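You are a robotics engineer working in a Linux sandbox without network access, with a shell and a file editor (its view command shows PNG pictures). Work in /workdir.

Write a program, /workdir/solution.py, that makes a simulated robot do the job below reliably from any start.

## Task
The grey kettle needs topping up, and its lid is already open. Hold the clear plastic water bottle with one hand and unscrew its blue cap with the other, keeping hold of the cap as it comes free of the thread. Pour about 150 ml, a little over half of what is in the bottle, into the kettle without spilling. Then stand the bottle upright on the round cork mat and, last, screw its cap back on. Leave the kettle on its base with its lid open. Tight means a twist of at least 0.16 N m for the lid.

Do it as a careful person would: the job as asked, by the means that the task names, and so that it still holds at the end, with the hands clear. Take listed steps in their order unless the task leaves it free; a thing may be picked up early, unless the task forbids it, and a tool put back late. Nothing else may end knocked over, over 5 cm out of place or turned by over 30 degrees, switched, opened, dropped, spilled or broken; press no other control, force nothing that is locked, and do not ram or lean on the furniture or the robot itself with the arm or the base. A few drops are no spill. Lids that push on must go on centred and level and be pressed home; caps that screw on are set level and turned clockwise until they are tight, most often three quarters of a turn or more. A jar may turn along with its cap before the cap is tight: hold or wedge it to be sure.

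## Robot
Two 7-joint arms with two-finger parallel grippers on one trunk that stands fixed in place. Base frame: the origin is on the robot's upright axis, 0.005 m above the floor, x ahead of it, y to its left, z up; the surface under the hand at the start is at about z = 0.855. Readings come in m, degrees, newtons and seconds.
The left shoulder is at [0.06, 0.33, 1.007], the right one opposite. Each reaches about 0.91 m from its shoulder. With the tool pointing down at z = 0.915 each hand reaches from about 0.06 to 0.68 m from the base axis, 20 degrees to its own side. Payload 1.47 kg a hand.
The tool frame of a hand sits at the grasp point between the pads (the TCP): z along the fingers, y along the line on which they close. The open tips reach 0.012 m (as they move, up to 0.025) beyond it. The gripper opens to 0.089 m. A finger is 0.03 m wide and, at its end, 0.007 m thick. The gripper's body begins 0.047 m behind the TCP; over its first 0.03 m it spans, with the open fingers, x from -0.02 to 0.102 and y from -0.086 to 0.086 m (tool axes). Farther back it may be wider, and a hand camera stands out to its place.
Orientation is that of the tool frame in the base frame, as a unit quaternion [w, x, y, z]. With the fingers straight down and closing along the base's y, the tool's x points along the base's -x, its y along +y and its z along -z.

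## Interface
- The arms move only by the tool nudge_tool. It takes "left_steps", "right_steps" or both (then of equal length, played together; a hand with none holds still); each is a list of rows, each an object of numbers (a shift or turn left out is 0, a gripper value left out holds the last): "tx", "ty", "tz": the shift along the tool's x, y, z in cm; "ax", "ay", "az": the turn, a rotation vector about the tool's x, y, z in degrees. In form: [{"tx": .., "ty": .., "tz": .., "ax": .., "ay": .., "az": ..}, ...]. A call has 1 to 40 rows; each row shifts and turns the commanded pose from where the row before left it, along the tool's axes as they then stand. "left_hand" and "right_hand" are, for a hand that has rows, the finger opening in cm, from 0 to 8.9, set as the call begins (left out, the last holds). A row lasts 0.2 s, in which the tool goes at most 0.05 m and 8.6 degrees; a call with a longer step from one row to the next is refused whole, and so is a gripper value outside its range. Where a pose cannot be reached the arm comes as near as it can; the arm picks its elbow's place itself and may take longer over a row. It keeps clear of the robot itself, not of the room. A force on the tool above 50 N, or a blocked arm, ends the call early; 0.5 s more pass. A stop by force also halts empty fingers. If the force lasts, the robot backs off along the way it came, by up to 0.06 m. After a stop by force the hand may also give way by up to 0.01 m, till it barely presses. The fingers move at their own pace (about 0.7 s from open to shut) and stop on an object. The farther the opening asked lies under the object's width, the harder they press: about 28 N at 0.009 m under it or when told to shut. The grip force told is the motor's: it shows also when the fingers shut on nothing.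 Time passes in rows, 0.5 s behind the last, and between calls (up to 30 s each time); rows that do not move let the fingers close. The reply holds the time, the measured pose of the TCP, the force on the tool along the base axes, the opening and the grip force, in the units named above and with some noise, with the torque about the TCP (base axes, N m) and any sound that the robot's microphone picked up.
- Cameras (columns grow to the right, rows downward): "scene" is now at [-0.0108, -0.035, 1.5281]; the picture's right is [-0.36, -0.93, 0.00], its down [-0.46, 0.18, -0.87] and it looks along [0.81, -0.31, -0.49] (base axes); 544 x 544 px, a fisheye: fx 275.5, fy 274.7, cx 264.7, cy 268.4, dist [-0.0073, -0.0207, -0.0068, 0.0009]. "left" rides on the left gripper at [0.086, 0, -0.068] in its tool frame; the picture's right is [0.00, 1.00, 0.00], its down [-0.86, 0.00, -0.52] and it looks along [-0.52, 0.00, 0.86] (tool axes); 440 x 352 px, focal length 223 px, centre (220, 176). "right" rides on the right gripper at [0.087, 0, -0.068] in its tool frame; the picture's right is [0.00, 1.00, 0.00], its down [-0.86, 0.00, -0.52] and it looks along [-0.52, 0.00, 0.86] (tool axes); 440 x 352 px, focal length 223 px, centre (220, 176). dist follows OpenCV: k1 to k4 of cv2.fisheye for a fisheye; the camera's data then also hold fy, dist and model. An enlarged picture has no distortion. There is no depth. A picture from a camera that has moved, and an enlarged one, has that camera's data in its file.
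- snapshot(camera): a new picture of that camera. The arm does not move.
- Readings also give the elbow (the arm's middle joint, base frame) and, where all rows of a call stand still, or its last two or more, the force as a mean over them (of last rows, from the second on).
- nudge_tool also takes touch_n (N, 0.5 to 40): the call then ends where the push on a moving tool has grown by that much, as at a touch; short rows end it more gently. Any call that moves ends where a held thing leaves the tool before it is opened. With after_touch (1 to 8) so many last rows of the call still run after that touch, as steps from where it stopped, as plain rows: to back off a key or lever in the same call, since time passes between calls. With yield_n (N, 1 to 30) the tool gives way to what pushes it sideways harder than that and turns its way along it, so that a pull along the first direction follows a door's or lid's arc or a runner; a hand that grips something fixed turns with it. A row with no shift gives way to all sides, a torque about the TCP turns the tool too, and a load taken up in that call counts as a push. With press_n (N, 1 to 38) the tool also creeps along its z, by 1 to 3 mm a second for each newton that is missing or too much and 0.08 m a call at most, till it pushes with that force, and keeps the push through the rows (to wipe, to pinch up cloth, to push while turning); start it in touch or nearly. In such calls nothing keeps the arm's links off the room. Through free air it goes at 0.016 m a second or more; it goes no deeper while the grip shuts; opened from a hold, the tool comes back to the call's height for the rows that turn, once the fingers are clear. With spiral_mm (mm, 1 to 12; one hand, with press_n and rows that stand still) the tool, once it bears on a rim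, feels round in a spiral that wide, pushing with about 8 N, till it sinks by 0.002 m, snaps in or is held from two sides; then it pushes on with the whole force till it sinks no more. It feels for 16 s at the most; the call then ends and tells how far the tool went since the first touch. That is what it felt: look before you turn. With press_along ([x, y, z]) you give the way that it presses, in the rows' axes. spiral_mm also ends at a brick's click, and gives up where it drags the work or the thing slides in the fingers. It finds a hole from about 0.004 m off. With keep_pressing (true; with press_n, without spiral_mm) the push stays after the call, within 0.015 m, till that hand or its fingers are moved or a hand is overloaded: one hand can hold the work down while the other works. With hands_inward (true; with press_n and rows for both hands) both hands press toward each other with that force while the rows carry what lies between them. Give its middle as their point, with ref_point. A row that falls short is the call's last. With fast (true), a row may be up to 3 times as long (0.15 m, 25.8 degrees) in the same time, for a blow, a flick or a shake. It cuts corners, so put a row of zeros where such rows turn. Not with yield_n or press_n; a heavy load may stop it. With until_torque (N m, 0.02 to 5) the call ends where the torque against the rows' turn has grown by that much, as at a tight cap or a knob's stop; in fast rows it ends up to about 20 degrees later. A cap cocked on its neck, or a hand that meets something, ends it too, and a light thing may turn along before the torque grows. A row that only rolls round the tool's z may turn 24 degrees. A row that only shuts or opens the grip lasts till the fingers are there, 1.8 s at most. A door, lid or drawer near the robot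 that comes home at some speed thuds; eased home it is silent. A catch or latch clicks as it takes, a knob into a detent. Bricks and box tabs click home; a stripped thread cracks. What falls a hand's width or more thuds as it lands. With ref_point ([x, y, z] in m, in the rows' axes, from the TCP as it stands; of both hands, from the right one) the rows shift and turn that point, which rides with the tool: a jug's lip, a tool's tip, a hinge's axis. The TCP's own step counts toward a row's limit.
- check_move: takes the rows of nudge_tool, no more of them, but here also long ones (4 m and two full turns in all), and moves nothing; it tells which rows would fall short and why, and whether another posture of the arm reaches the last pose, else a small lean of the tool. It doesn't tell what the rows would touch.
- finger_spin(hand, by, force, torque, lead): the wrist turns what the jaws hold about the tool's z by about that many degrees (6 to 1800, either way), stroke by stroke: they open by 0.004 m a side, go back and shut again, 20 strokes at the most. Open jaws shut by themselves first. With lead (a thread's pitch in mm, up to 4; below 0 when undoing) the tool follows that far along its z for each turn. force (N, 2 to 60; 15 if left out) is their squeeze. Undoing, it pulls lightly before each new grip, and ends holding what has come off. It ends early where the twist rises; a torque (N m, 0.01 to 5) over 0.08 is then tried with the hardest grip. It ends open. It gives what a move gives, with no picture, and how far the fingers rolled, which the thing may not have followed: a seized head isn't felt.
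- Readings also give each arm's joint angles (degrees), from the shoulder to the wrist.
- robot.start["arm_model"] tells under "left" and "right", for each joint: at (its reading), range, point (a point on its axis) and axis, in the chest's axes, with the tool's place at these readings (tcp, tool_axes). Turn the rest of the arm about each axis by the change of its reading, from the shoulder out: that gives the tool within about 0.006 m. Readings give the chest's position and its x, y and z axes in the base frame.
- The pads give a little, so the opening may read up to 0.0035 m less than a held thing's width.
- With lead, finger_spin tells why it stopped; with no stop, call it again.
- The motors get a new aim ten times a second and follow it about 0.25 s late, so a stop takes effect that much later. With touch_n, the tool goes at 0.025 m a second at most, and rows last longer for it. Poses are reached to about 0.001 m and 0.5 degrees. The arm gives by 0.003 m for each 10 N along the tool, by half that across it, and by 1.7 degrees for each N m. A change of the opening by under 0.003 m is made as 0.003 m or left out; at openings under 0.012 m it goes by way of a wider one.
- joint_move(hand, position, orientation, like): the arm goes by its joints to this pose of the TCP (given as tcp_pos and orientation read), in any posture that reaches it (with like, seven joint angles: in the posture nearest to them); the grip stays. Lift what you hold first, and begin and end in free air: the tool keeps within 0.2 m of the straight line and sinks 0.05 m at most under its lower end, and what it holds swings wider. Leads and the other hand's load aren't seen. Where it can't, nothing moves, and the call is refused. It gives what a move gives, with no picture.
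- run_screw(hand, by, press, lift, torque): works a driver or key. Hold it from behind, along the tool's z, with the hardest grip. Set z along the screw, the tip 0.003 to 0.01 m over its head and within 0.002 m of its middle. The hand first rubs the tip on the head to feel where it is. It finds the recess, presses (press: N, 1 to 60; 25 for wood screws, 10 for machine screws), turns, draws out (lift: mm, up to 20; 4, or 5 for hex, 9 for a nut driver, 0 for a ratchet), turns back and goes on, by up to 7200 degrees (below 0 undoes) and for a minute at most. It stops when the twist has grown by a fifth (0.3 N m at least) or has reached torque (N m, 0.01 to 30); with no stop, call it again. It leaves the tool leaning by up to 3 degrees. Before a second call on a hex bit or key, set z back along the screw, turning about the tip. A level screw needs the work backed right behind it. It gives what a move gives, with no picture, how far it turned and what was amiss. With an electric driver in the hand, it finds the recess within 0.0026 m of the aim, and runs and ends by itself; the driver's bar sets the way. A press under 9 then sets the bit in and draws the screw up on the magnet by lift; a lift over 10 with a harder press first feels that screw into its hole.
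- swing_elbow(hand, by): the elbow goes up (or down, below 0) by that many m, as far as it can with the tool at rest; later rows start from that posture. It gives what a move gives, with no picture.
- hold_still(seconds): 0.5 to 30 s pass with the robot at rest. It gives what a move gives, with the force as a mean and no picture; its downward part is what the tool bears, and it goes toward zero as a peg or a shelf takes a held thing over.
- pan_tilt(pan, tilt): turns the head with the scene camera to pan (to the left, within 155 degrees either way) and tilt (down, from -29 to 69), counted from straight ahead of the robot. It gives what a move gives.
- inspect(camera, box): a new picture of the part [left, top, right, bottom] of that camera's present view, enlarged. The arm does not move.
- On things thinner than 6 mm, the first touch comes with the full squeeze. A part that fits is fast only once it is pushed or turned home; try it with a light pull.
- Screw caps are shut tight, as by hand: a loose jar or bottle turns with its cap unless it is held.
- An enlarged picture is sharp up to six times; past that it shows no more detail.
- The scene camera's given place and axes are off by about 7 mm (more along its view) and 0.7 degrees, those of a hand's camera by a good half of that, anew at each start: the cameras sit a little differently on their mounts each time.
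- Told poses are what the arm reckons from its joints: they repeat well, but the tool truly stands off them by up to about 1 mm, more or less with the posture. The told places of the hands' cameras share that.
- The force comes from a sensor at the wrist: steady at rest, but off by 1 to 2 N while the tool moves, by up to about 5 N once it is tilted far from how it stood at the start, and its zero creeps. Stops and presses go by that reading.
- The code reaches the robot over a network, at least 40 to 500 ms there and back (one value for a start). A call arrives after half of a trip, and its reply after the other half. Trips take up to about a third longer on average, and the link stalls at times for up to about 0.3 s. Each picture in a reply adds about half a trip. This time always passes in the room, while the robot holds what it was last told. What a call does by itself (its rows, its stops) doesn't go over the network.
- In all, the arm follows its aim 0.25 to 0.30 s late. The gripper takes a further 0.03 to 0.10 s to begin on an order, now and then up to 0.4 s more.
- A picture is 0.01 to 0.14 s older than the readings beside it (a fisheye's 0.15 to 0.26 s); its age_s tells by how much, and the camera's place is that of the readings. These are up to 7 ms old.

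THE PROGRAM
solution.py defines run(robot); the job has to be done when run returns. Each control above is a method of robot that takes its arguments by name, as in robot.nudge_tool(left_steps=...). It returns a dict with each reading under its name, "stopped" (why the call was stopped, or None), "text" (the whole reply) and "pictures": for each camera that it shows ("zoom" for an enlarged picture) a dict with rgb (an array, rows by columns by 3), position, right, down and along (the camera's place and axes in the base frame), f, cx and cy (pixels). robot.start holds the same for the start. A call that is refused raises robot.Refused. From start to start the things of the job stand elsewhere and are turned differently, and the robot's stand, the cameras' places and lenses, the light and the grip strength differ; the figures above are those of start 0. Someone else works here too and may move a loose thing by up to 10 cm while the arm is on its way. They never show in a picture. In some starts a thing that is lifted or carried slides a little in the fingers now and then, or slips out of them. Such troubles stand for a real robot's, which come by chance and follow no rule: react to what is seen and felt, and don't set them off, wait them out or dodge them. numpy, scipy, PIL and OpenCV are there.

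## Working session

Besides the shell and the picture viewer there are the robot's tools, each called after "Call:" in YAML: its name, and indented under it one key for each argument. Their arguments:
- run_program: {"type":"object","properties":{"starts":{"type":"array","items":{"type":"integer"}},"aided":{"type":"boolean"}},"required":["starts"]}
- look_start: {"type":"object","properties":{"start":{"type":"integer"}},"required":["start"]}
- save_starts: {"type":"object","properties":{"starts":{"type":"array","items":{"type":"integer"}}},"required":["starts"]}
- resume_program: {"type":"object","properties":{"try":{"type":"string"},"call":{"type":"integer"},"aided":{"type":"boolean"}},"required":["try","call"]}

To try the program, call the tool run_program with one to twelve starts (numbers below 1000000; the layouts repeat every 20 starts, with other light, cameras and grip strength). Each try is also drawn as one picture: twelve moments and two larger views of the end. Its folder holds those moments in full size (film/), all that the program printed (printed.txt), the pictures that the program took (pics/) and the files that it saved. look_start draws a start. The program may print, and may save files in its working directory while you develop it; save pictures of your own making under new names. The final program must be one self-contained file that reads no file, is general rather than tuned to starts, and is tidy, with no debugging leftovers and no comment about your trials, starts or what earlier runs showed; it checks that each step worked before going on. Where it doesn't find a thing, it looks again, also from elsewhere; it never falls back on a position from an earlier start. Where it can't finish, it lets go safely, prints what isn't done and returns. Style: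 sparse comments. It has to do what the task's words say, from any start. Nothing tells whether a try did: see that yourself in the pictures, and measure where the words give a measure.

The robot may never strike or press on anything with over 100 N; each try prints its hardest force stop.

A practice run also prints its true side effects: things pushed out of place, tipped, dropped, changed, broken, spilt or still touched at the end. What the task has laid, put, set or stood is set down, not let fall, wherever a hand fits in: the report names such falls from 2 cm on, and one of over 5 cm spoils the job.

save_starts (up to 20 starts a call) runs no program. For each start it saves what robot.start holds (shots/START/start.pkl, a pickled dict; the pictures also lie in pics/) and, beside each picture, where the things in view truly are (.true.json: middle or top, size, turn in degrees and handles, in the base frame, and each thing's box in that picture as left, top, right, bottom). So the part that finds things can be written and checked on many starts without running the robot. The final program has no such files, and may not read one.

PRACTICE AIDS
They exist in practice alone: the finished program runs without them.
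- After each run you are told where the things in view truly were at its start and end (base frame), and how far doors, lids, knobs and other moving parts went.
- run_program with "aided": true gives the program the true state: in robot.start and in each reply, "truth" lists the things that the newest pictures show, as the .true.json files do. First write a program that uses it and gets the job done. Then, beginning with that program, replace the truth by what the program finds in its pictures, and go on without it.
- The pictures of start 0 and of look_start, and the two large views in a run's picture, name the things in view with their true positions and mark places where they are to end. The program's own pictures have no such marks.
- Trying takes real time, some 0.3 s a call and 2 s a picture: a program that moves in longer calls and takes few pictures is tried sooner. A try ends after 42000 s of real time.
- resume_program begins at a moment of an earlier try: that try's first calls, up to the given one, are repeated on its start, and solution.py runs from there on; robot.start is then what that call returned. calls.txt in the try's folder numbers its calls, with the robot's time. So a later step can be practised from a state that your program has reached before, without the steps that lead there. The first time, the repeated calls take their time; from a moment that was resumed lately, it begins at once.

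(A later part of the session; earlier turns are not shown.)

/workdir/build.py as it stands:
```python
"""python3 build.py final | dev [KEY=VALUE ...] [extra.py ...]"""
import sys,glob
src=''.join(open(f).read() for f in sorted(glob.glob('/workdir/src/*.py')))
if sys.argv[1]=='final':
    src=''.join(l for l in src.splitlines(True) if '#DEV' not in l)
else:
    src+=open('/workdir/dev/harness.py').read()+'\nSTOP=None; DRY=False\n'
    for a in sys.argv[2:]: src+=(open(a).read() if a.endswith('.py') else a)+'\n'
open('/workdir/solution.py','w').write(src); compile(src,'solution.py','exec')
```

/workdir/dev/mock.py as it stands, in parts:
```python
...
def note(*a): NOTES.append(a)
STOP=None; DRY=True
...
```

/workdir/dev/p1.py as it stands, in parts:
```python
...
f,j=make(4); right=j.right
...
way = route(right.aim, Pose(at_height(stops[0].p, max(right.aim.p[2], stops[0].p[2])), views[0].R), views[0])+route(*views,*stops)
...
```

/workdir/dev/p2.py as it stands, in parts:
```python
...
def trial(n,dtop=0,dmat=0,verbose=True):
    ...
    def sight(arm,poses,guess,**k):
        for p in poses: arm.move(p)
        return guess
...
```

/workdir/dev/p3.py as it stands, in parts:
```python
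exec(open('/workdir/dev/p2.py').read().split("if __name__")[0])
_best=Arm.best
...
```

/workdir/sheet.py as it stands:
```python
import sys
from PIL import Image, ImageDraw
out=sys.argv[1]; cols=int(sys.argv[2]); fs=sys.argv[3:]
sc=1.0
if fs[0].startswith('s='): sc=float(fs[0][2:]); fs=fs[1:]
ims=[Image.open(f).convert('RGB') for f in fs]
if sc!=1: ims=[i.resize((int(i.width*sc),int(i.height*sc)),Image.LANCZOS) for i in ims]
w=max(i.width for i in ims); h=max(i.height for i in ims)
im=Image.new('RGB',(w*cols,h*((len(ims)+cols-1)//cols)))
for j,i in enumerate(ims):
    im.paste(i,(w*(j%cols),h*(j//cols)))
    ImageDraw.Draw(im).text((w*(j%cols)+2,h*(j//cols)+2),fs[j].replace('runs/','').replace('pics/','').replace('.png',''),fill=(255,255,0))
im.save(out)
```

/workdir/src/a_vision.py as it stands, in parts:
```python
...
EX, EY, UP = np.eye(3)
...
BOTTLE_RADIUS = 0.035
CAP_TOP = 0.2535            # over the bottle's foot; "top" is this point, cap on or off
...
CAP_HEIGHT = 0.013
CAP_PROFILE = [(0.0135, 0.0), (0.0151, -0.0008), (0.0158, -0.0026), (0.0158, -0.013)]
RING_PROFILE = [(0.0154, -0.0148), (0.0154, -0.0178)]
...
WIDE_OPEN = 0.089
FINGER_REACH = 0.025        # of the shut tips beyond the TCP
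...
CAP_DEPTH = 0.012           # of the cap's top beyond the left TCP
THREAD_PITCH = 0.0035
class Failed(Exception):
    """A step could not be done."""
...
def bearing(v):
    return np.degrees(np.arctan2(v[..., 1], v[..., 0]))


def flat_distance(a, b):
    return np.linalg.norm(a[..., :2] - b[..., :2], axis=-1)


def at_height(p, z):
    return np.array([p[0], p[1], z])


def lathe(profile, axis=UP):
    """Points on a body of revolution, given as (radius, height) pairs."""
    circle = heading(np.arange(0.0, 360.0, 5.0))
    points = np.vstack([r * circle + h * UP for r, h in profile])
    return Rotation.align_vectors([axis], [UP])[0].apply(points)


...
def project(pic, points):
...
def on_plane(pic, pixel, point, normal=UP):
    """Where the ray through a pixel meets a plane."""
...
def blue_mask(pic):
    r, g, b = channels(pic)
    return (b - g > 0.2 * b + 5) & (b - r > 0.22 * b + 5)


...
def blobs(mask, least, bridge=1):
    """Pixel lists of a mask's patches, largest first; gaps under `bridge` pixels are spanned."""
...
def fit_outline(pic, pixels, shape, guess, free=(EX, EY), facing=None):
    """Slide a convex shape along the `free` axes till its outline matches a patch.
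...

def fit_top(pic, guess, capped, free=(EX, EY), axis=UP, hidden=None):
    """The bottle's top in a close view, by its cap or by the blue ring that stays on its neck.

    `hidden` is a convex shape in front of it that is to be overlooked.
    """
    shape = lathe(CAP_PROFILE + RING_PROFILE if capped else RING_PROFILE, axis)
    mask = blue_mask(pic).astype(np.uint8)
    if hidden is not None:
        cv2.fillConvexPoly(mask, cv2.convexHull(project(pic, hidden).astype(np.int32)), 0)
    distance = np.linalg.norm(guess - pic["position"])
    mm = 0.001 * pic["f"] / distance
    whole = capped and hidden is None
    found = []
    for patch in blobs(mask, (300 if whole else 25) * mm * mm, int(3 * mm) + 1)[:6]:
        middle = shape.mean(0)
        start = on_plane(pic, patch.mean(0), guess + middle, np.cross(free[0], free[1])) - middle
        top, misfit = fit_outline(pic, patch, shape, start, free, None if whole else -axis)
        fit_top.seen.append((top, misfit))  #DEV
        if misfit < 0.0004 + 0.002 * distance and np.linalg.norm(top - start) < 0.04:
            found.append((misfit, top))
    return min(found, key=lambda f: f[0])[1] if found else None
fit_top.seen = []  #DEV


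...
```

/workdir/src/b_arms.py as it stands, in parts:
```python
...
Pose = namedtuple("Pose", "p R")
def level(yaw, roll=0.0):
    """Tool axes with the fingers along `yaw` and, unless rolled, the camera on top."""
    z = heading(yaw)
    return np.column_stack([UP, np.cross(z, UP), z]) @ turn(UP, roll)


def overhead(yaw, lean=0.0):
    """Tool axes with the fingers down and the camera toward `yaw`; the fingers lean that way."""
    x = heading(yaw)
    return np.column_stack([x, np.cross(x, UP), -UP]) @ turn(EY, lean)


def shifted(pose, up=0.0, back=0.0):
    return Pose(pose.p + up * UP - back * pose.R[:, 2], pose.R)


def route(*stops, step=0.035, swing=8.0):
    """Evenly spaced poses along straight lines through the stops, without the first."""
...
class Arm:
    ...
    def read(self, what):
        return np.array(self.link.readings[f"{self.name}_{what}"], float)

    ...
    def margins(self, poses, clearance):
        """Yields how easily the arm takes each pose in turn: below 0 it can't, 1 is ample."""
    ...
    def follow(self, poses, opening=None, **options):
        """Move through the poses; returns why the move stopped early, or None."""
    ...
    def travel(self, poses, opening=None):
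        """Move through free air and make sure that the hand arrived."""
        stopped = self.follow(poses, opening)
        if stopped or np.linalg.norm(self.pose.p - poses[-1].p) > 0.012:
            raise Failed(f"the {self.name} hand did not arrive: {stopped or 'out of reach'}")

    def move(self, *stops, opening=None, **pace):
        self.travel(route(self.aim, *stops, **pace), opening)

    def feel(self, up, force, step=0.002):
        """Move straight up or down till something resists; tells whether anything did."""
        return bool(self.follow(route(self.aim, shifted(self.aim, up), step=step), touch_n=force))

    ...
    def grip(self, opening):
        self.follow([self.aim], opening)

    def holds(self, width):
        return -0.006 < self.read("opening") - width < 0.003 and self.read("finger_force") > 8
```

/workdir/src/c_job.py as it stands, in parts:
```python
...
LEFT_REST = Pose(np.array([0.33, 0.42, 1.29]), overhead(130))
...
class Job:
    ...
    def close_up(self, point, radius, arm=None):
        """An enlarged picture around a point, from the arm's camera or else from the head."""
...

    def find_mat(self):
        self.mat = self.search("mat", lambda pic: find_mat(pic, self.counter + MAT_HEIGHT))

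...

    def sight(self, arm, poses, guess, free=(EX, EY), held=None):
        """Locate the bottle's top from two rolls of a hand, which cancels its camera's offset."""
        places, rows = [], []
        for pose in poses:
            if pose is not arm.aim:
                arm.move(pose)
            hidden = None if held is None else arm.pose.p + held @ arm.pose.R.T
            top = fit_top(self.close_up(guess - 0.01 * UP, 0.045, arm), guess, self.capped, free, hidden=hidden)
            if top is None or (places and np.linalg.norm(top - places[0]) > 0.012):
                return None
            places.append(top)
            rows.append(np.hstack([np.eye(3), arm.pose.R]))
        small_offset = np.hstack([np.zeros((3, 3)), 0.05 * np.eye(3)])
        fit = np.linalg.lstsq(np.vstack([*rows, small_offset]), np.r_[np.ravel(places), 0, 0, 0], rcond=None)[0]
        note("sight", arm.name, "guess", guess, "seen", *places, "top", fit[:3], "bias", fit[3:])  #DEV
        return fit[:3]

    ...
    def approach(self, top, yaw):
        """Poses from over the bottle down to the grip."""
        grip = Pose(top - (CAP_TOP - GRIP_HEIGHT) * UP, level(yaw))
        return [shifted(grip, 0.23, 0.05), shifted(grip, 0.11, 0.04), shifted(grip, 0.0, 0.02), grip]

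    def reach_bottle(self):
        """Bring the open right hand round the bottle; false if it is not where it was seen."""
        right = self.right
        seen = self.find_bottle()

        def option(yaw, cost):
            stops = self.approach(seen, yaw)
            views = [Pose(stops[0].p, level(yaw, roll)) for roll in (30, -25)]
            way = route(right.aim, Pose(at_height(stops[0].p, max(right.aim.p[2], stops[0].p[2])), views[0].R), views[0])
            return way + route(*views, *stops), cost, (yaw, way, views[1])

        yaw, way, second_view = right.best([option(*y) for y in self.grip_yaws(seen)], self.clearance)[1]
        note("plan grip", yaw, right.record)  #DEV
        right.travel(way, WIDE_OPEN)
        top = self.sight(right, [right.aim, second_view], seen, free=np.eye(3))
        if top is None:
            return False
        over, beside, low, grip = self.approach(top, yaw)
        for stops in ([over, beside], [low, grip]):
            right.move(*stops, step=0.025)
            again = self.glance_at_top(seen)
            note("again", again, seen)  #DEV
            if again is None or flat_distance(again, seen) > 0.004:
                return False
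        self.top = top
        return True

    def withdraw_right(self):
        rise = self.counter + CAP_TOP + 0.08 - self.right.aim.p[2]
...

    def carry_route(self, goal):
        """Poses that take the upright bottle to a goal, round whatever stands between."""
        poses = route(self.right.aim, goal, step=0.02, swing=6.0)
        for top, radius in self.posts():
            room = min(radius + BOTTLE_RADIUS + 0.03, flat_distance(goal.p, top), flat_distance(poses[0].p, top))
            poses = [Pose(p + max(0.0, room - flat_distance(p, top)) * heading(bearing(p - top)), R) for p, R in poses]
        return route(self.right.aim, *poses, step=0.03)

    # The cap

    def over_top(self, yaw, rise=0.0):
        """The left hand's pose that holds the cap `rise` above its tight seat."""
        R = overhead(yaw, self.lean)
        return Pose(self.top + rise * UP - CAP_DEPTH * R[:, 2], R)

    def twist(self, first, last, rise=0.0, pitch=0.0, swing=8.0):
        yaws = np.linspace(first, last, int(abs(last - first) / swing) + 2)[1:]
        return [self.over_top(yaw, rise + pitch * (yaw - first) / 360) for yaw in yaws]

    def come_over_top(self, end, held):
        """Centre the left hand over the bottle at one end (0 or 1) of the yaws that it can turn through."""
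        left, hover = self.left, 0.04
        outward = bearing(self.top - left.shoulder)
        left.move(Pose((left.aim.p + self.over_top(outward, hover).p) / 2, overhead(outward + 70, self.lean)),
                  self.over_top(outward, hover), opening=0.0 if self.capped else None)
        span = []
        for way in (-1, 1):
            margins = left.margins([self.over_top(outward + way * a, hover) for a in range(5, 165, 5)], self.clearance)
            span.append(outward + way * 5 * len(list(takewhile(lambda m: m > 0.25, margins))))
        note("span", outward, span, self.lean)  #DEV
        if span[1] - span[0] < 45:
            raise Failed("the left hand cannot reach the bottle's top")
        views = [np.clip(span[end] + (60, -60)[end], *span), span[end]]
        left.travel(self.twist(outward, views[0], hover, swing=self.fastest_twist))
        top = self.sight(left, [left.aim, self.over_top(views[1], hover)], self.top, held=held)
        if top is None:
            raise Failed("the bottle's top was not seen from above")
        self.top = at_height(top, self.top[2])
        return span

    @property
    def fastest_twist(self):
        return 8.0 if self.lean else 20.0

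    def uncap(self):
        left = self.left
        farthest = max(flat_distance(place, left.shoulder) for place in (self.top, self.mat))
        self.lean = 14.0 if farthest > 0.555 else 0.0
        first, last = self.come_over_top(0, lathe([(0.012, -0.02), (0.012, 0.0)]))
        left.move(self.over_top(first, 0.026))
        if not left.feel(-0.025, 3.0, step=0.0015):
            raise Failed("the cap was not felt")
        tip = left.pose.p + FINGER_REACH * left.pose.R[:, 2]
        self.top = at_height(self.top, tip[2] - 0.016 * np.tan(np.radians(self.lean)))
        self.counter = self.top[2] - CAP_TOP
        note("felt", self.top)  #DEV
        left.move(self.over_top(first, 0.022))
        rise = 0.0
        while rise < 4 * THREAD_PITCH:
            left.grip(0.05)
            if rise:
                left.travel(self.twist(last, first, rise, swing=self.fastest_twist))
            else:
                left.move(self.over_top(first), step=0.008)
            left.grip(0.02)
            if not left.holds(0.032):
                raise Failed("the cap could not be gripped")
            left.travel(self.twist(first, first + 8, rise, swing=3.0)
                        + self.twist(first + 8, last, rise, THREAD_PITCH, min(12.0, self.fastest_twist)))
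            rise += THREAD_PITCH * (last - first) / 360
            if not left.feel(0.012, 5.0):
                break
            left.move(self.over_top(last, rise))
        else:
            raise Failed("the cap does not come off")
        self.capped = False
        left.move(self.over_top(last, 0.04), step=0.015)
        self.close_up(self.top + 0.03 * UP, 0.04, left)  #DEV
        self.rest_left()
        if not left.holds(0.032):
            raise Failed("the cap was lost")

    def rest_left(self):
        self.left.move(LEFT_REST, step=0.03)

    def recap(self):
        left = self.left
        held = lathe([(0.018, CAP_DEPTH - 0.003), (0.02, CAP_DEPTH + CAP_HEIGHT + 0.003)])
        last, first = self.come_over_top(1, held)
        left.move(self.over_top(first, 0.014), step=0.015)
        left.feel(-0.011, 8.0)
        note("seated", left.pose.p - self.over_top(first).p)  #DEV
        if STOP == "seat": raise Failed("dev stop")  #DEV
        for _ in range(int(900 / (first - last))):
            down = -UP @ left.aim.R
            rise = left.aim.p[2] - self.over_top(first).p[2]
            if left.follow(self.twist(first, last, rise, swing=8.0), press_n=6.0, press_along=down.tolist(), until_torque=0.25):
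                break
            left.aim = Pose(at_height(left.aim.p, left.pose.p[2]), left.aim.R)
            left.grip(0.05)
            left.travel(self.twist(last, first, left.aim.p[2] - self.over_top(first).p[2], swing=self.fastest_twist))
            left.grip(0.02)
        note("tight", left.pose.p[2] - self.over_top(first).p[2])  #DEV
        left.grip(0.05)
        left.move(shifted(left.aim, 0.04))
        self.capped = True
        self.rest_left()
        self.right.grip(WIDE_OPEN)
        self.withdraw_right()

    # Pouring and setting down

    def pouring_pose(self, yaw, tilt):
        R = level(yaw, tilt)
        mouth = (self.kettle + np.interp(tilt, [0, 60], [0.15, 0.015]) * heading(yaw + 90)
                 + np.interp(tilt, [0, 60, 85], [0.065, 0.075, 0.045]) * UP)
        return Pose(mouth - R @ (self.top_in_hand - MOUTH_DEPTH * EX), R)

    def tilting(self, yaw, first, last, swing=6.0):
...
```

```bash
cd /workdir && python3 - <<'EOF'
s=open('/workdir/src/c_job.py').read()
a=s.index('    # The cap'); b=s.index('    # Pouring and setting down')
s=s[:a]+'''    # The cap

    def cap_pose(self, point, twist):
        """The left hand with the cap's top at a point; `twist` counts from the middle of the wrist's range."""
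        R = overhead(bearing(point - self.left.shoulder) + twist, self.lean)
        return Pose(point - CAP_DEPTH * R[:, 2], R)

    def cap_place(self, pose):
        """The point and twist of a pose of the left hand."""
        point = pose.p + CAP_DEPTH * pose.R[:, 2]
        return point, (bearing(pose.R[:, 0]) - bearing(point - self.left.shoulder) + 180) % 360 - 180

    def cap_route(self, point=None, twist=None, step=0.03, swing=7.0):
        """Poses to a new point and twist; what is left out stays."""
        here, now = self.cap_place(self.left.aim)
        point, twist = here if point is None else point, now if twist is None else twist
        swing = min(swing, 8.0) if self.lean else swing
        count = int(max(np.linalg.norm(point - here) / step, abs(twist - now) / swing)) + 2
        stops = map(self.cap_pose, np.linspace(here, point, count)[1:], np.linspace(now, twist, count)[1:])
        return route(self.left.aim, *stops, swing=max(swing, 8.5))

    def come_over_top(self, end, hidden):
        """Centre the left hand over the bottle, at one end (-1 or 1) of the twist that it has there.

        Returns how far it can twist either way.
        """
        left, hover = self.left, self.top + 0.04 * UP
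        left.travel(self.cap_route(hover, 0.0, swing=5.0), 0.0 if self.capped else None)
        twists = np.arange(5, 80 if self.lean else 160, 5)
        sweeps = [left.margins([self.cap_pose(hover, way * t) for t in twists], self.clearance) for way in (-1, 1)]
        span = 5.0 * min(len(list(takewhile(lambda m: m > 0.25, sweep))) for sweep in sweeps)
        note("span", span, self.lean)  #DEV
        if span < 25:
            raise Failed("the left hand cannot reach the bottle's top")
        views = (self.cap_route(twist=end * t, swing=20.0) for t in (max(span - 60, -span), span))
        top = self.sight(left, views, self.top, hidden=hidden)
        if top is None:
            raise Failed("the bottle's top was not seen from above")
        self.top = at_height(top, self.top[2])
        return span

    def uncap(self):
        left = self.left
        farthest = max(flat_distance(place, left.shoulder) for place in (self.top, self.mat))
        self.lean = 14.0 if farthest > 0.555 else 0.0
        span = self.come_over_top(-1, lathe([(0.012, -0.02), (0.012, 0.0)]))
        left.travel(self.cap_route(self.top + 0.028 * UP))
        if not left.feel(-0.028, 3.0, step=0.0015):
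            raise Failed("the cap was not felt")
        tip = left.pose.p + FINGER_REACH * left.pose.R[:, 2]
        self.top = at_height(self.top, tip[2] - 0.016 * np.tan(np.radians(self.lean)))
        self.counter = self.top[2] - CAP_TOP
        note("felt", self.top)  #DEV
        left.travel(self.cap_route(self.top + 0.022 * UP))
        stroke = THREAD_PITCH * span / 180
        for rise in np.arange(0.0, 4 * THREAD_PITCH, stroke):
            left.grip(0.05)
            left.travel(self.cap_route(self.top + rise * UP, -span, step=0.008, swing=20.0))
            left.grip(0.02)
            if not left.holds(0.032):
                raise Failed("the cap could not be gripped")
            left.travel(self.cap_route(twist=8 - span, swing=3.0))
            left.travel(self.cap_route(self.top + (rise + stroke) * UP, span, swing=12.0))
            if not left.feel(0.012, 5.0):
                break
            left.travel(self.cap_route(self.top + (rise + stroke) * UP))
        else:
            raise Failed("the cap does not come off")
        self.capped = False
        left.travel(self.cap_route(self.top + 0.04 * UP, step=0.015))
        self.close_up(self.top + 0.03 * UP, 0.04, left)  #DEV
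        left.travel(self.cap_route(LEFT_REST.p))
        if not left.holds(0.032):
            raise Failed("the cap was lost")

    def recap(self):
        left = self.left
        span = self.come_over_top(1, lathe([(0.018, CAP_DEPTH - 0.003), (0.02, CAP_DEPTH + CAP_HEIGHT + 0.003)]))
        left.travel(self.cap_route(self.top + 0.014 * UP, step=0.015))
        left.feel(-0.011, 8.0)
        note("seated", self.cap_place(left.pose)[0] - self.top)  #DEV
        if STOP == "seat": raise Failed("dev stop")  #DEV
        for _ in range(int(450 / span)):
            down = -UP @ left.aim.R
            if left.follow(self.cap_route(twist=-span), press_n=6.0, press_along=down.tolist(), until_torque=0.25):
                break
            left.aim = Pose(at_height(left.aim.p, left.pose.p[2]), left.aim.R)
            left.grip(0.05)
            left.travel(self.cap_route(twist=span, swing=20.0))
            left.grip(0.02)
        note("tight", self.cap_place(left.pose)[0] - self.top)  #DEV
        left.grip(0.05)
        left.move(shifted(left.aim, 0.04))
        self.capped = True
        left.travel(self.cap_route(LEFT_REST.p))
        self.right.grip(WIDE_OPEN)
        self.withdraw_right()

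'''+s[b:]
s=s.replace('''    def sight(self, arm, poses, guess, free=(EX, EY), held=None):
        """Locate the bottle's top from two rolls of a hand, which cancels its camera's offset."""
        places, rows = [], []
        for pose in poses:
            if pose is not arm.aim:
                arm.move(pose)
            hidden = None if held is None else arm.pose.p + held @ arm.pose.R.T
            top = fit_top(self.close_up(guess - 0.01 * UP, 0.045, arm), guess, self.capped, free, hidden=hidden)
''','''    def sight(self, arm, ways, guess, free=(EX, EY), hidden=None):
        """Locate the bottle's top from two rolls of a hand, which cancels its camera's offset."""
        places, rows = [], []
        for poses in ways:
            arm.travel(poses)
            in_front = None if hidden is None else arm.pose.p + hidden @ arm.pose.R.T
            top = fit_top(self.close_up(guess - 0.01 * UP, 0.045, arm), guess, self.capped, free, hidden=in_front)
''')
s=s.replace("top = self.sight(right, [right.aim, second_view], seen, free=np.eye(3))","top = self.sight(right, ways, seen, free=np.eye(3))")
s=s.replace("        right.travel(way, WIDE_OPEN)\n","")
s=s.replace("(yaw, way, views[1])","(yaw, [way, route(*views)])").replace("yaw, way, second_view = ","yaw, ways = ")
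s=s.replace("[0.15, 0.015]","[0.175, 0.015]").replace("radius + BOTTLE_RADIUS + 0.03","radius + 0.095")
open('/workdir/src/c_job.py','w').write(s)
s=open('/workdir/src/a_vision.py').read()
s=s.replace("        fit_top.seen.append((top, misfit))  #DEV\n","        note('fit_top', len(patch), top, 'misfit %.2f/%.2f' % (1e3 * misfit, 0.4 + 2 * distance))  #DEV\n").replace("fit_top.seen = []  #DEV\n","")
open('/workdir/src/a_vision.py','w').write(s)
s=open('/workdir/dev/p2.py').read()
s=s.replace("for p in poses: arm.move(p)","for p in poses: arm.travel(p)").replace("-.026+","-.028+")
open('/workdir/dev/p2.py','w').write(s)
EOF
python3 dev/p2.py; python3 build.py dev DRY=True
```

```text
Traceback (most recent call last):
  File "/workdir/dev/p2.py", line 34, in <module>
    if n!=9: trial(n)
             ~~~~~^^^
  File "/workdir/dev/p2.py", line 29, in trial
    if a[0]=='span': out.append('span %.0f..%.0f L%.0f'%(a[2][0]-a[1],a[2][1]-a[1],a[3]))
                                                         ~~~~^^^
TypeError: 'float' object is not subscriptable
```

Call:
run_program:
  starts: [4,1]
  aided: true

```text
start 4: the program ran to its end; ended at 33 s after 22 calls; force stops 0; side effects: big water bottle is still touched; picture: runs/013_start4/film.png
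truly, at the start (base frame, m): large water bottle middle [0.422, -0.032, 0.994], turned -53.0 degrees; kettle middle [0.658, -0.17, 0.983], turned -87.0 degrees; cork trivet middle [0.416, 0.214, 0.875], turned 126.0 degrees; lid middle [0.422, -0.032, 1.116], turned -53.0 degrees; kettle lid middle [0.66, -0.192, 1.141], turned to 82.0 degrees (shut 0.0, open 82.0)
truly, at the end (base frame, m): large water bottle middle [0.421, -0.031, 0.994], turned -53.0 degrees; kettle middle [0.658, -0.17, 0.983], turned -87.0 degrees; cork trivet middle [0.416, 0.214, 0.875], turned 126.0 degrees; lid middle [0.421, -0.031, 1.116], turned -53.0 degrees; kettle switch middle [0.563, -0.199, 0.907], turned to 0.0 degrees (shut 0.0, open 14.0); kettle base middle [0.657, -0.139, 0.88], turned -87.0 degrees; kettle lid middle [0.66, -0.192, 1.141], turned to 82.0 degrees (shut 0.0, open 82.0); kitchen top drawer middle [0.544, -0.17, 0.728], slid to 0.0 (shut 0.0, open 0.384); kettle base cord middle [0.812, 0.044, 0.875]; kitchen third drawer middle [0.542, -0.17, 0.568], slid to 0.0 (shut 0.0, open 0.384)
truly, parts that move: kettle lid turns from 0 (shut) to 82 (open) degrees: 82 at the start, 82 to 82 on the way, 82 at the end; kettle switch turns from 0 (shut) to 14 (open) degrees: 0 at the start, 0 to 0 on the way, 0 at the end; kitchen top drawer slides from 0 (shut) to 384 (open) mm: 0 at the start, 0 to 0 on the way, 0 at the end; kitchen third drawer slides from 0 (shut) to 384 (open) mm: 0 at the start, 0 to 0 on the way, 0 at the end
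Stopped: the bottle's top was not seen from above. Not done: unscrew the cap, pour the water, stand the bottle on the mat, screw the cap back on.

start 1: the program ran to its end; ended at 41 s after 22 calls; force stops 0; side effects: big water bottle is still touched; picture: runs/013_start1/film.png
truly, at the start (base frame, m): large water bottle middle [0.399, -0.023, 0.982], turned 122.0 degrees; kettle middle [0.647, -0.266, 0.971], turned -89.0 degrees; cork trivet middle [0.666, 0.273, 0.863], turned 9.0 degrees; lid middle [0.399, -0.023, 1.104], turned 122.0 degrees; kettle lid middle [0.648, -0.288, 1.129], turned to 82.0 degrees (shut 0.0, open 82.0)
truly, at the end (base frame, m): large water bottle middle [0.398, -0.023, 0.982], turned 123.0 degrees; kettle middle [0.647, -0.266, 0.971], turned -89.0 degrees; cork trivet middle [0.666, 0.273, 0.863], turned 9.0 degrees; lid middle [0.398, -0.023, 1.104], turned 123.0 degrees; kettle switch middle [0.551, -0.291, 0.895], turned to 0.0 degrees (shut 0.0, open 14.0); kettle base middle [0.646, -0.234, 0.868], turned -89.0 degrees; kitchen top drawer middle [0.533, -0.262, 0.716], slid to 0.0 (shut 0.0, open 0.384); kettle lid middle [0.648, -0.288, 1.129], turned to 82.0 degrees (shut 0.0, open 82.0); kettle base cord middle [0.808, -0.057, 0.863]
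truly, parts that move: kettle lid turns from 0 (shut) to 82 (open) degrees: 82 at the start, 82 to 82 on the way, 82 at the end; water heater igniter button slides from 0 (shut) to 2 (open) mm: -0 at the start, -0 to -0 on the way, -0 at the end; kettle switch turns from 0 (shut) to 14 (open) degrees: 0 at the start, 0 to 0 on the way, 0 at the end; kitchen top drawer slides from 0 (shut) to 384 (open) mm: 0 at the start, 0 to 0 on the way, 0 at the end
Stopped: the bottle's top was not seen from above. Not done: unscrew the cap, pour the water, stand the bottle on the mat, screw the cap back on.
```

```bash
cd /workdir && sed -i "s/out.append('span %.0f..%.0f L%.0f'%(a\[2\]\[0\]-a\[1\],a\[2\]\[1\]-a\[1\],a\[3\]))/out.append('span %.0f L%.0f'%a[1:])/" dev/p2.py; cat runs/013_start4/log.txt | cut -c1-200 | tail -n +12; grep -h '\*' runs/013_start1/log.txt | cut -c1-200; python3 sheet.py pics/a.png 4 s=0.75 $(ls runs/013_start4/pics/*zoom.png | sed -n '3,4p;6,7p') $(ls runs/013_start1/pics/*zoom.png | sed -n '3,4p;6,7p')
```

```text
7 snapsh camera=scene t None w1 !! ['taken']
8 inspec camera=scene t None w1
  * fit_top 6977 [ 0.4281 -0.0335  1.1135] misfit 0.83/1.59
  * plan grip 80.8528 0.91
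9 nudge_ right=17 t 14.7 w6 [0.4197, -0.0829, 1.1893] F [0.1, -0.2, 0.5] M [-0.05, -0.01, 0.02] o 0.0889 q [-15, -29, 14, 142, 99, 87, -84]
      T kettle base [0.657, -0.139, 0.88] -87.0 0
10 inspec camera=right t None w1
  * fit_top 22348 [ 0.4256 -0.044   1.1302] misfit 0.20/0.79
11 nudge_ right=7 t 16.9 w3 [0.4202, -0.083, 1.1898] F [0.0, 0.2, 0.2] M [-0.01, -0.01, 0.0] o 0.0889 q [-18, -30, 16, 142, 100, 88, -139]
12 inspec camera=right t None w1
  * fit_top 23321 [ 0.4167 -0.0437  1.1321] misfit 0.24/0.80
  * sight right guess [ 0.4281 -0.0335  1.1135] seen [ 0.4256 -0.044   1.1302] [ 0.4167 -0.0437  1.1321] top [ 0.4194 -0.0435  1.1228] bias [ 0.0095  0.0016 -0.0001]
13 nudge_ right=9 t 19.5 w4 [0.4127, -0.0823, 1.0789] F [0.3, 0.0, 0.1] M [0.0, -0.01, 0.05] o 0.0889 q [-15, -20, 16, 152, 100, 87, -132]
14 inspec camera=scene t None w1
  * fit_top 6963 [ 0.428  -0.0337  1.1135] misfit 0.83/1.58
  * again [ 0.428  -0.0337  1.1135] [ 0.4281 -0.0335  1.1135]
15 nudge_ right=6 t 21.7 w4 [0.4192, -0.0427, 0.969] F [0.1, -0.1, -0.2] M [0.04, -0.03, 0.01] o 0.0889 q [-11, 1, 21, 150, 107, 81, -153]
16 inspec camera=scene t None w1
  * fit_top 6958 [ 0.4279 -0.0336  1.1135] misfit 0.82/1.58
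  * again [ 0.4279 -0.0336  1.1135] [ 0.4281 -0.0335  1.1135]
17 nudge_ right_hand=5.6 right=1 t 22.9 w2 [0.4195, -0.0432, 0.9694] F [0.47, -0.53, -0.03] M [0.04, -0.04, -0.01] o 0.0655 q [-11, 1, 21, 150, 107, 81, -153]
      T large water bottle [0.422, -0.031, 0.994] -53.0 0
      T lid [0.422, -0.031, 1.116] -53.0 0
  * ===== unscrew the cap
18 nudge_ left_hand=0.0 left=30 t 29.6 w18 [0.419, -0.0435, 1.1751] F [-0.1, 0.0, 0.4] M [0.0, -0.01, 0.0] o 0.0 q [25, 15, 28, 65, -7, 102, 5]
      T large water bottle [0.421, -0.031, 0.994] -53.0 0
      T lid [0.421, -0.031, 1.116] -53.0 0
  * span 155.0 0.0
19 nudge_ left=5 t 31.3 w5 [0.4198, -0.044, 1.1753] F [0.4, -0.3, 0.2] M [0.04, 0.04, 0.01] o 0.0 q [18, 17, 38, 64, -10, 102, -89]
20 inspec camera=left t None w1
  * fit_top 10943 [ 0.4196 -0.0311  1.1228] misfit 0.23/0.70
21 nudge_ left=4 t 32.9 w4 [0.4195, -0.0442, 1.1752] F [0.0, -0.2, 0.1] M [0.0, 0.01, 0.0] o 0.0 q [13, 18, 45, 65, -13, 102, -147]
22 inspec camera=left t None w1
  * fit_top 14099 [ 0.4158 -0.0298  1.1228] misfit 0.85/0.70
  * ===== find the things
  * ===== take hold of the bottle
  * fit_top 6905 [ 0.3864 -0.0319  1.1135] misfit 0.25/1.52
  * fit_top 2450 [ 0.293  -0.0195  1.1135] misfit 4.42/1.52
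  * plan grip 78.4028 0.9229
  * fit_top 17587 [ 0.3978 -0.0259  1.1097] misfit 0.17/0.79
  * fit_top 16653 [ 0.3979 -0.0271  1.1115] misfit 0.17/0.80
  * sight right guess [ 0.3864 -0.0319  1.1135] seen [ 0.3978 -0.0259  1.1097] [ 0.3979 -0.0271  1.1115] top [ 0.3962 -0.0261  1.1109] bias [-0.0002  0.0019 -0.    ]
  * fit_top 6895 [ 0.3864 -0.0319  1.1135] misfit 0.25/1.52
  * again [ 0.3864 -0.0319  1.1135] [ 0.3864 -0.0319  1.1135]
  * fit_top 6887 [ 0.3864 -0.0319  1.1135] misfit 0.26/1.52
  * fit_top 2447 [ 0.2932 -0.0196  1.1135] misfit 4.42/1.52
  * again [ 0.3864 -0.0319  1.1135] [ 0.3864 -0.0319  1.1135]
  * ===== unscrew the cap
  * span 75.0 14.0
  * fit_top 9922 [ 0.3948 -0.0178  1.1109] misfit 0.16/0.70
  * fit_top 10423 [ 0.3992 -0.0277  1.1109] misfit 1.34/0.71
```

View /workdir/pics/a.png

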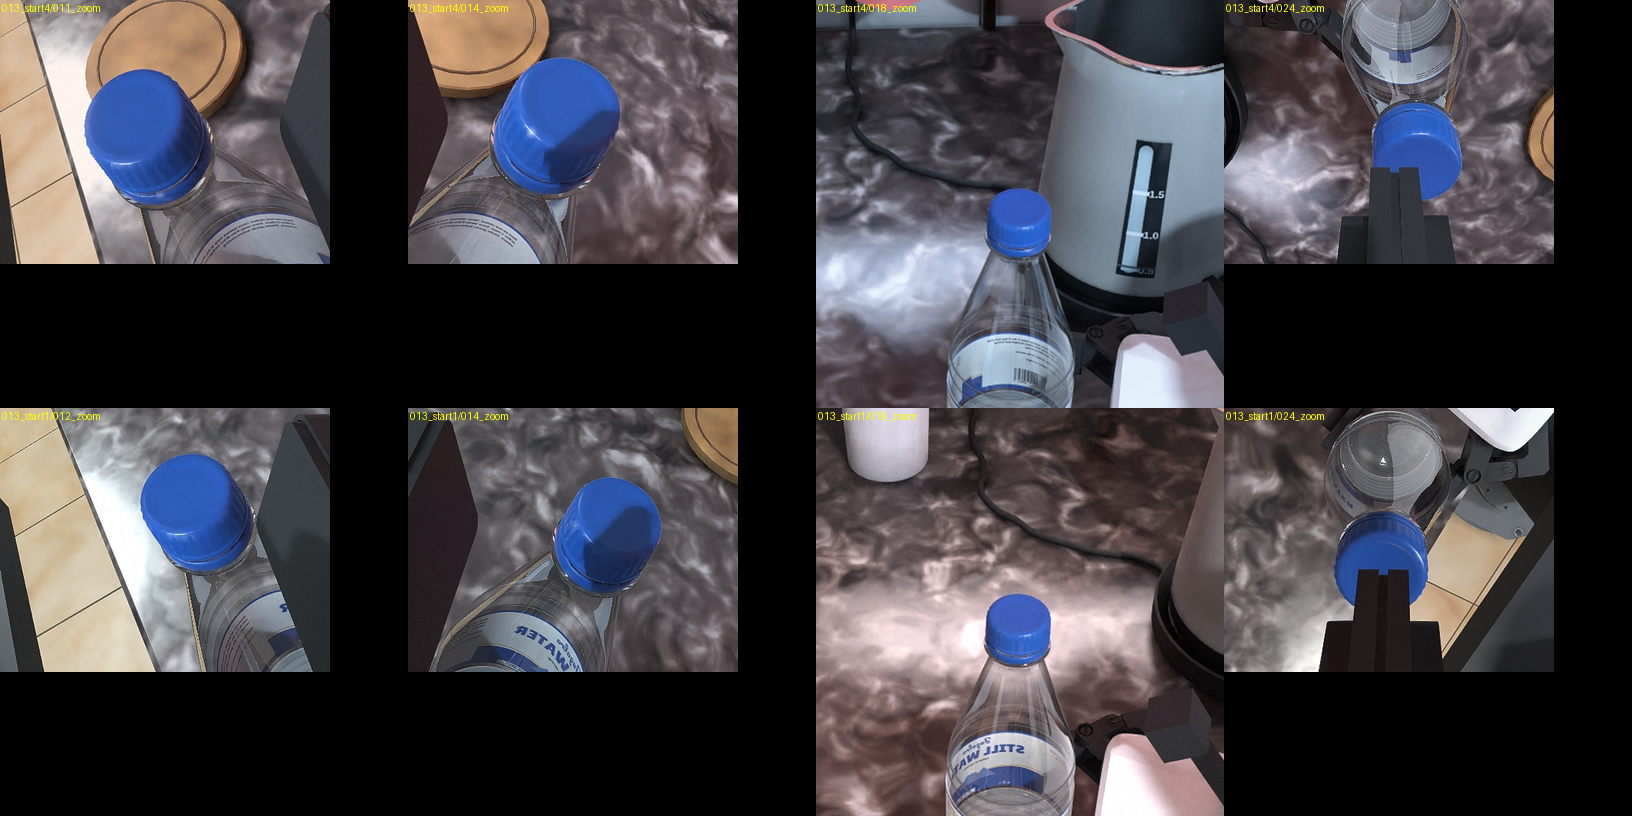

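```bash
cd /workdir && python3 - <<'EOF'
s=open('/workdir/src/a_vision.py').read()
a=s.index('def fit_top'); b=s.index('def find_mat')
s=s[:a]+'''def fit_top(pic, guess, capped, plane=UP, axis=UP, hidden=None):
    """The bottle's top in a close view, by its cap or by the blue ring that stays on its neck.

    It is taken to lie on the plane through the guess with the normal `plane`; without
    one, its size tells the range. `hidden` is a convex shape in front of it.
    """
    shape = lathe(CAP_PROFILE + RING_PROFILE if capped else RING_PROFILE, axis)
    middle = shape.mean(0)
    mask = blue_mask(pic).astype(np.uint8)
    if hidden is not None:
        cv2.fillConvexPoly(mask, cv2.convexHull(project(pic, hidden).astype(np.int32)), 0)
    distance = np.linalg.norm(guess - pic["position"])
    mm = 0.001 * pic["f"] / distance
    facing = None if capped and hidden is None else -axis
    found = []
    for patch in blobs(mask, (300 if capped else 25) * mm * mm, int(3 * mm) + 1)[:6]:
        start = on_plane(pic, patch.mean(0), guess + middle, pic["along"]) - middle
        top, misfit = fit_outline(pic, patch, shape, start, np.eye(3), facing)
        note('fit_top', len(patch), top, 'misfit %.2f/%.2f' % (1e3 * misfit, 0.3 + 1 * distance), 'range %.2f' % (np.linalg.norm(top - start) / distance))  #DEV
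        if misfit < 0.0003 + 0.001 * distance and np.linalg.norm(top - start) < 0.035 + 0.1 * distance:
            found.append((misfit, top))
    if not found:
        return None
    top = min(found, key=lambda f: f[0])[1]
    return top if plane is None else on_plane(pic, project(pic, top + middle), guess + middle, plane) - middle


'''+s[b:]
open('/workdir/src/a_vision.py','w').write(s)
s=open('/workdir/src/c_job.py').read()
s=s.replace("guess, free=(EX, EY), hidden=None):","guess, plane=UP, hidden=None):").replace("self.capped, free, hidden=in_front","self.capped, plane, hidden=in_front")
s=s.replace("from two rolls of a hand, which cancels","with the hand turned in several ways, which cancels")
s=s.replace("free=np.eye(3))","plane=None)").replace("np.linalg.norm(top - places[0]) > 0.012","np.linalg.norm(top - places[0]) > 0.02")
s=s.replace('''            stops = self.approach(seen, yaw)
            views = [Pose(stops[0].p, level(yaw, roll)) for roll in (30, -25)]
            way = route(right.aim, Pose(at_height(stops[0].p, max(right.aim.p[2], stops[0].p[2])), views[0].R), views[0])
            return way + route(*views, *stops), cost, (yaw, [way, route(*views)])
''','''            views = [shifted(Pose(seen, level(yaw + a, roll)), 0.085, 0.05) for a, roll in ((27, 0), (8, 40), (-5, 0))]
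            above = shifted(views[0], max(0.0, right.aim.p[2] - views[0].p[2]))
            ways = [route(right.aim, above, views[0]), route(*views[:2]), route(*views[1:])]
            return sum(ways, []) + route(views[2], *self.approach(seen, yaw)), cost, (yaw, ways)
''')
s=s.replace("return [shifted(grip, 0.23, 0.05), shifted(grip, 0.11, 0.04)","return [shifted(grip, 0.11, 0.04)")
s=s.replace("over, beside, low, grip = ","beside, low, grip = ").replace("([over, beside], [low, grip])","([beside], [low, grip])")
s=s.replace("lathe([(0.012, -0.02), (0.012, 0.0)])","lathe([(0.009, -0.03), (0.009, 0.01)])")
s=s.replace('"top", fit[:3], "bias", fit[3:])','"top", fit[:3], "bias", fit[3:], "res", np.abs(np.vstack(rows) @ fit - np.ravel(places)).max())').replace('"guess", guess, "seen", *places, ','')
open('/workdir/src/c_job.py','w').write(s)
EOF
python3 dev/p2.py; python3 build.py dev DRY=True
```

```text
0 [ 0.55 -0.03] [0.41 0.2 ] Lmargin 58 FAIL take_bottle the right arm has no safe way 0.1s
1 [ 0.4  -0.02] [0.67 0.27] grip 78/0.85 span 75 L14 pour 54/0.64 mat 75,0.00/0.67 span 65 L14 Lmargin -36 ok 0.6s
2 [0.54 0.06] [0.33 0.11] Lmargin 58 FAIL take_bottle the right arm has no safe way 0.1s
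3 [0.6  0.12] [0.54 0.34] grip 64/0.35 span 75 L14 pour 48/0.40 mat 90,0.00/0.57 span 75 L14 Lmargin 51 ok 0.6s
4 [ 0.42 -0.03] [0.42 0.21] grip 69/0.94 span 155 L0 pour 54/0.64 mat 93,0.00/0.74 span 155 L0 Lmargin 12 ok 0.4s
5 [0.5  0.04] [0.55 0.23] grip 64/0.03 span 155 L0 pour 54/0.57 mat 85,0.00/0.46 span 155 L0 Lmargin 6 ok 0.5s
6 [0.58 0.3 ] [0.4  0.09] grip 69/0.23 span 155 L0 pour 66/0.34 mat 81,0.00/0.92 span 155 L0 Lmargin 11 ok 0.6s
7 [0.34 0.01] [0.42 0.29] grip 81/0.70 span 155 L0 pour 60/0.64 mat 96,0.00/0.69 span 155 L0 Lmargin 18 ok 0.6s
8 [0.41 0.04] [0.53 0.44] grip 83/0.91 span 155 L0 pour 54/0.64 mat 89,0.01/0.36 span 155 L0 Lmargin 12 ok 0.8s
10 [ 0.41 -0.04] [0.42 0.19] grip 75/0.80 span 155 L0 pour 54/0.64 mat 98,0.00/0.80 span 155 L0 Lmargin 11 ok 0.5s
11 [0.57 0.03] [0.43 0.28] grip 54/-0.24 span 75 L14 pour 60/0.37 mat 95,0.00/0.79 span 75 L14 Lmargin 48 ok 0.6s
12 [0.56 0.09] [0.41 0.35] Lmargin 58 FAIL take_bottle the right arm has no safe way 0.1s
13 [0.32 0.14] [0.47 0.18] grip 103/0.91 span 155 L0 pour 60/0.64 mat 82,0.00/0.73 span 155 L0 Lmargin 19 ok 0.6s
14 [ 0.44 -0.11] [0.6 0.2] grip 60/0.54 span 75 L14 pour 54/0.64 mat 74,0.00/0.59 span 75 L14 Lmargin 50 ok 0.6s
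15 [ 0.34 -0.04] [0.57 0.23] grip 89/0.84 span 155 L0 pour 54/0.64 mat 84,0.00/0.64 span 155 L0 Lmargin 8 ok 0.5s
16 [0.29 0.07] [0.47 0.24] grip 96/0.89 span 155 L0 pour 54/0.64 mat 96,0.00/0.72 span 155 L0 Lmargin 19 ok 0.6s
17 [ 0.38 -0.06] [0.43 0.42] grip 82/0.78 span 155 L0 pour 54/0.64 mat 112,0.00/0.47 span 155 L0 Lmargin 13 ok 0.6s
18 [ 0.34 -0.11] [0.55 0.14] grip 80/0.17 span 155 L0 pour 66/0.43 mat 68,0.00/0.48 span 155 L0 Lmargin 2 ok 0.6s
19 [ 0.34 -0.1 ] [0.49 0.17] grip 93/0.81 span 155 L0 pour 54/0.64 mat 86,0.00/0.74 span 155 L0 Lmargin 7 ok 0.5s
```

Call:
run_program:
  starts: [4,1]
  aided: true

```text
start 4: the program ran to its end; ended at 32 s after 22 calls; force stops 0; side effects: big water bottle is still touched; picture: runs/014_start4/film.png
truly, at the start (base frame, m): large water bottle middle [0.422, -0.032, 0.994], turned -53.0 degrees; kettle middle [0.658, -0.17, 0.983], turned -87.0 degrees; cork trivet middle [0.416, 0.214, 0.875], turned 126.0 degrees; lid middle [0.422, -0.032, 1.116], turned -53.0 degrees; kettle lid middle [0.66, -0.192, 1.141], turned to 82.0 degrees (shut 0.0, open 82.0)
truly, at the end (base frame, m): large water bottle middle [0.422, -0.032, 0.994], turned -53.0 degrees; kettle middle [0.658, -0.17, 0.983], turned -87.0 degrees; cork trivet middle [0.416, 0.214, 0.875], turned 126.0 degrees; lid middle [0.422, -0.032, 1.116], turned -53.0 degrees; kettle switch middle [0.563, -0.199, 0.907], turned to 0.0 degrees (shut 0.0, open 14.0); kettle base middle [0.657, -0.139, 0.88], turned -87.0 degrees; kettle lid middle [0.66, -0.192, 1.141], turned to 82.0 degrees (shut 0.0, open 82.0); kitchen top drawer middle [0.544, -0.17, 0.728], slid to 0.0 (shut 0.0, open 0.384); kettle base cord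 middle [0.812, 0.044, 0.875]; kitchen third drawer middle [0.542, -0.17, 0.568], slid to 0.0 (shut 0.0, open 0.384)
truly, parts that move: kettle lid turns from 0 (shut) to 82 (open) degrees: 82 at the start, 82 to 82 on the way, 82 at the end; kettle switch turns from 0 (shut) to 14 (open) degrees: 0 at the start, 0 to 0 on the way, 0 at the end; kitchen top drawer slides from 0 (shut) to 384 (open) mm: 0 at the start, 0 to 0 on the way, 0 at the end; kitchen third drawer slides from 0 (shut) to 384 (open) mm: 0 at the start, 0 to 0 on the way, 0 at the end
Stopped: the bottle's top was not seen from above. Not done: unscrew the cap, pour the water, stand the bottle on the mat, screw the cap back on.

start 1: the program ran to its end; ended at 58 s after 41 calls; force stops 0; side effects: none; picture: runs/014_start1/film.png
truly, at the start (base frame, m): large water bottle middle [0.399, -0.023, 0.982], turned 122.0 degrees; kettle middle [0.647, -0.266, 0.971], turned -89.0 degrees; cork trivet middle [0.666, 0.273, 0.863], turned 9.0 degrees; lid middle [0.399, -0.023, 1.104], turned 122.0 degrees; kettle lid middle [0.648, -0.288, 1.129], turned to 82.0 degrees (shut 0.0, open 82.0)
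truly, at the end (base frame, m): large water bottle middle [0.399, -0.023, 0.982], turned 122.0 degrees; kettle middle [0.647, -0.266, 0.971], turned -89.0 degrees; cork trivet middle [0.666, 0.273, 0.863], turned 9.0 degrees; lid middle [0.399, -0.023, 1.104], turned 122.0 degrees; kettle lid middle [0.648, -0.288, 1.129], turned to 82.0 degrees (shut 0.0, open 82.0); kettle switch middle [0.551, -0.291, 0.895], turned to 0.0 degrees (shut 0.0, open 14.0); water heater igniter button middle [0.708, 0.581, 1.377], slid to -0.0 (shut 0.0, open 0.002); kettle base middle [0.646, -0.234, 0.868], turned -89.0 degrees; flower pot middle [0.443, 0.78, 1.023], turned -89.0 degrees
truly, parts that move: kettle lid turns from 0 (shut) to 82 (open) degrees: 82 at the start, 82 to 82 on the way, 82 at the end; water heater igniter button slides from 0 (shut) to 2 (open) mm: -0 at the start, -0 to -0 on the way, -0 at the end; kettle switch turns from 0 (shut) to 14 (open) degrees: 0 at the start, 0 to 0 on the way, 0 at the end
Stopped: the bottle could not be gripped. Not done: take hold of the bottle, unscrew the cap, pour the water, stand the bottle on the mat, screw the cap back on.
```

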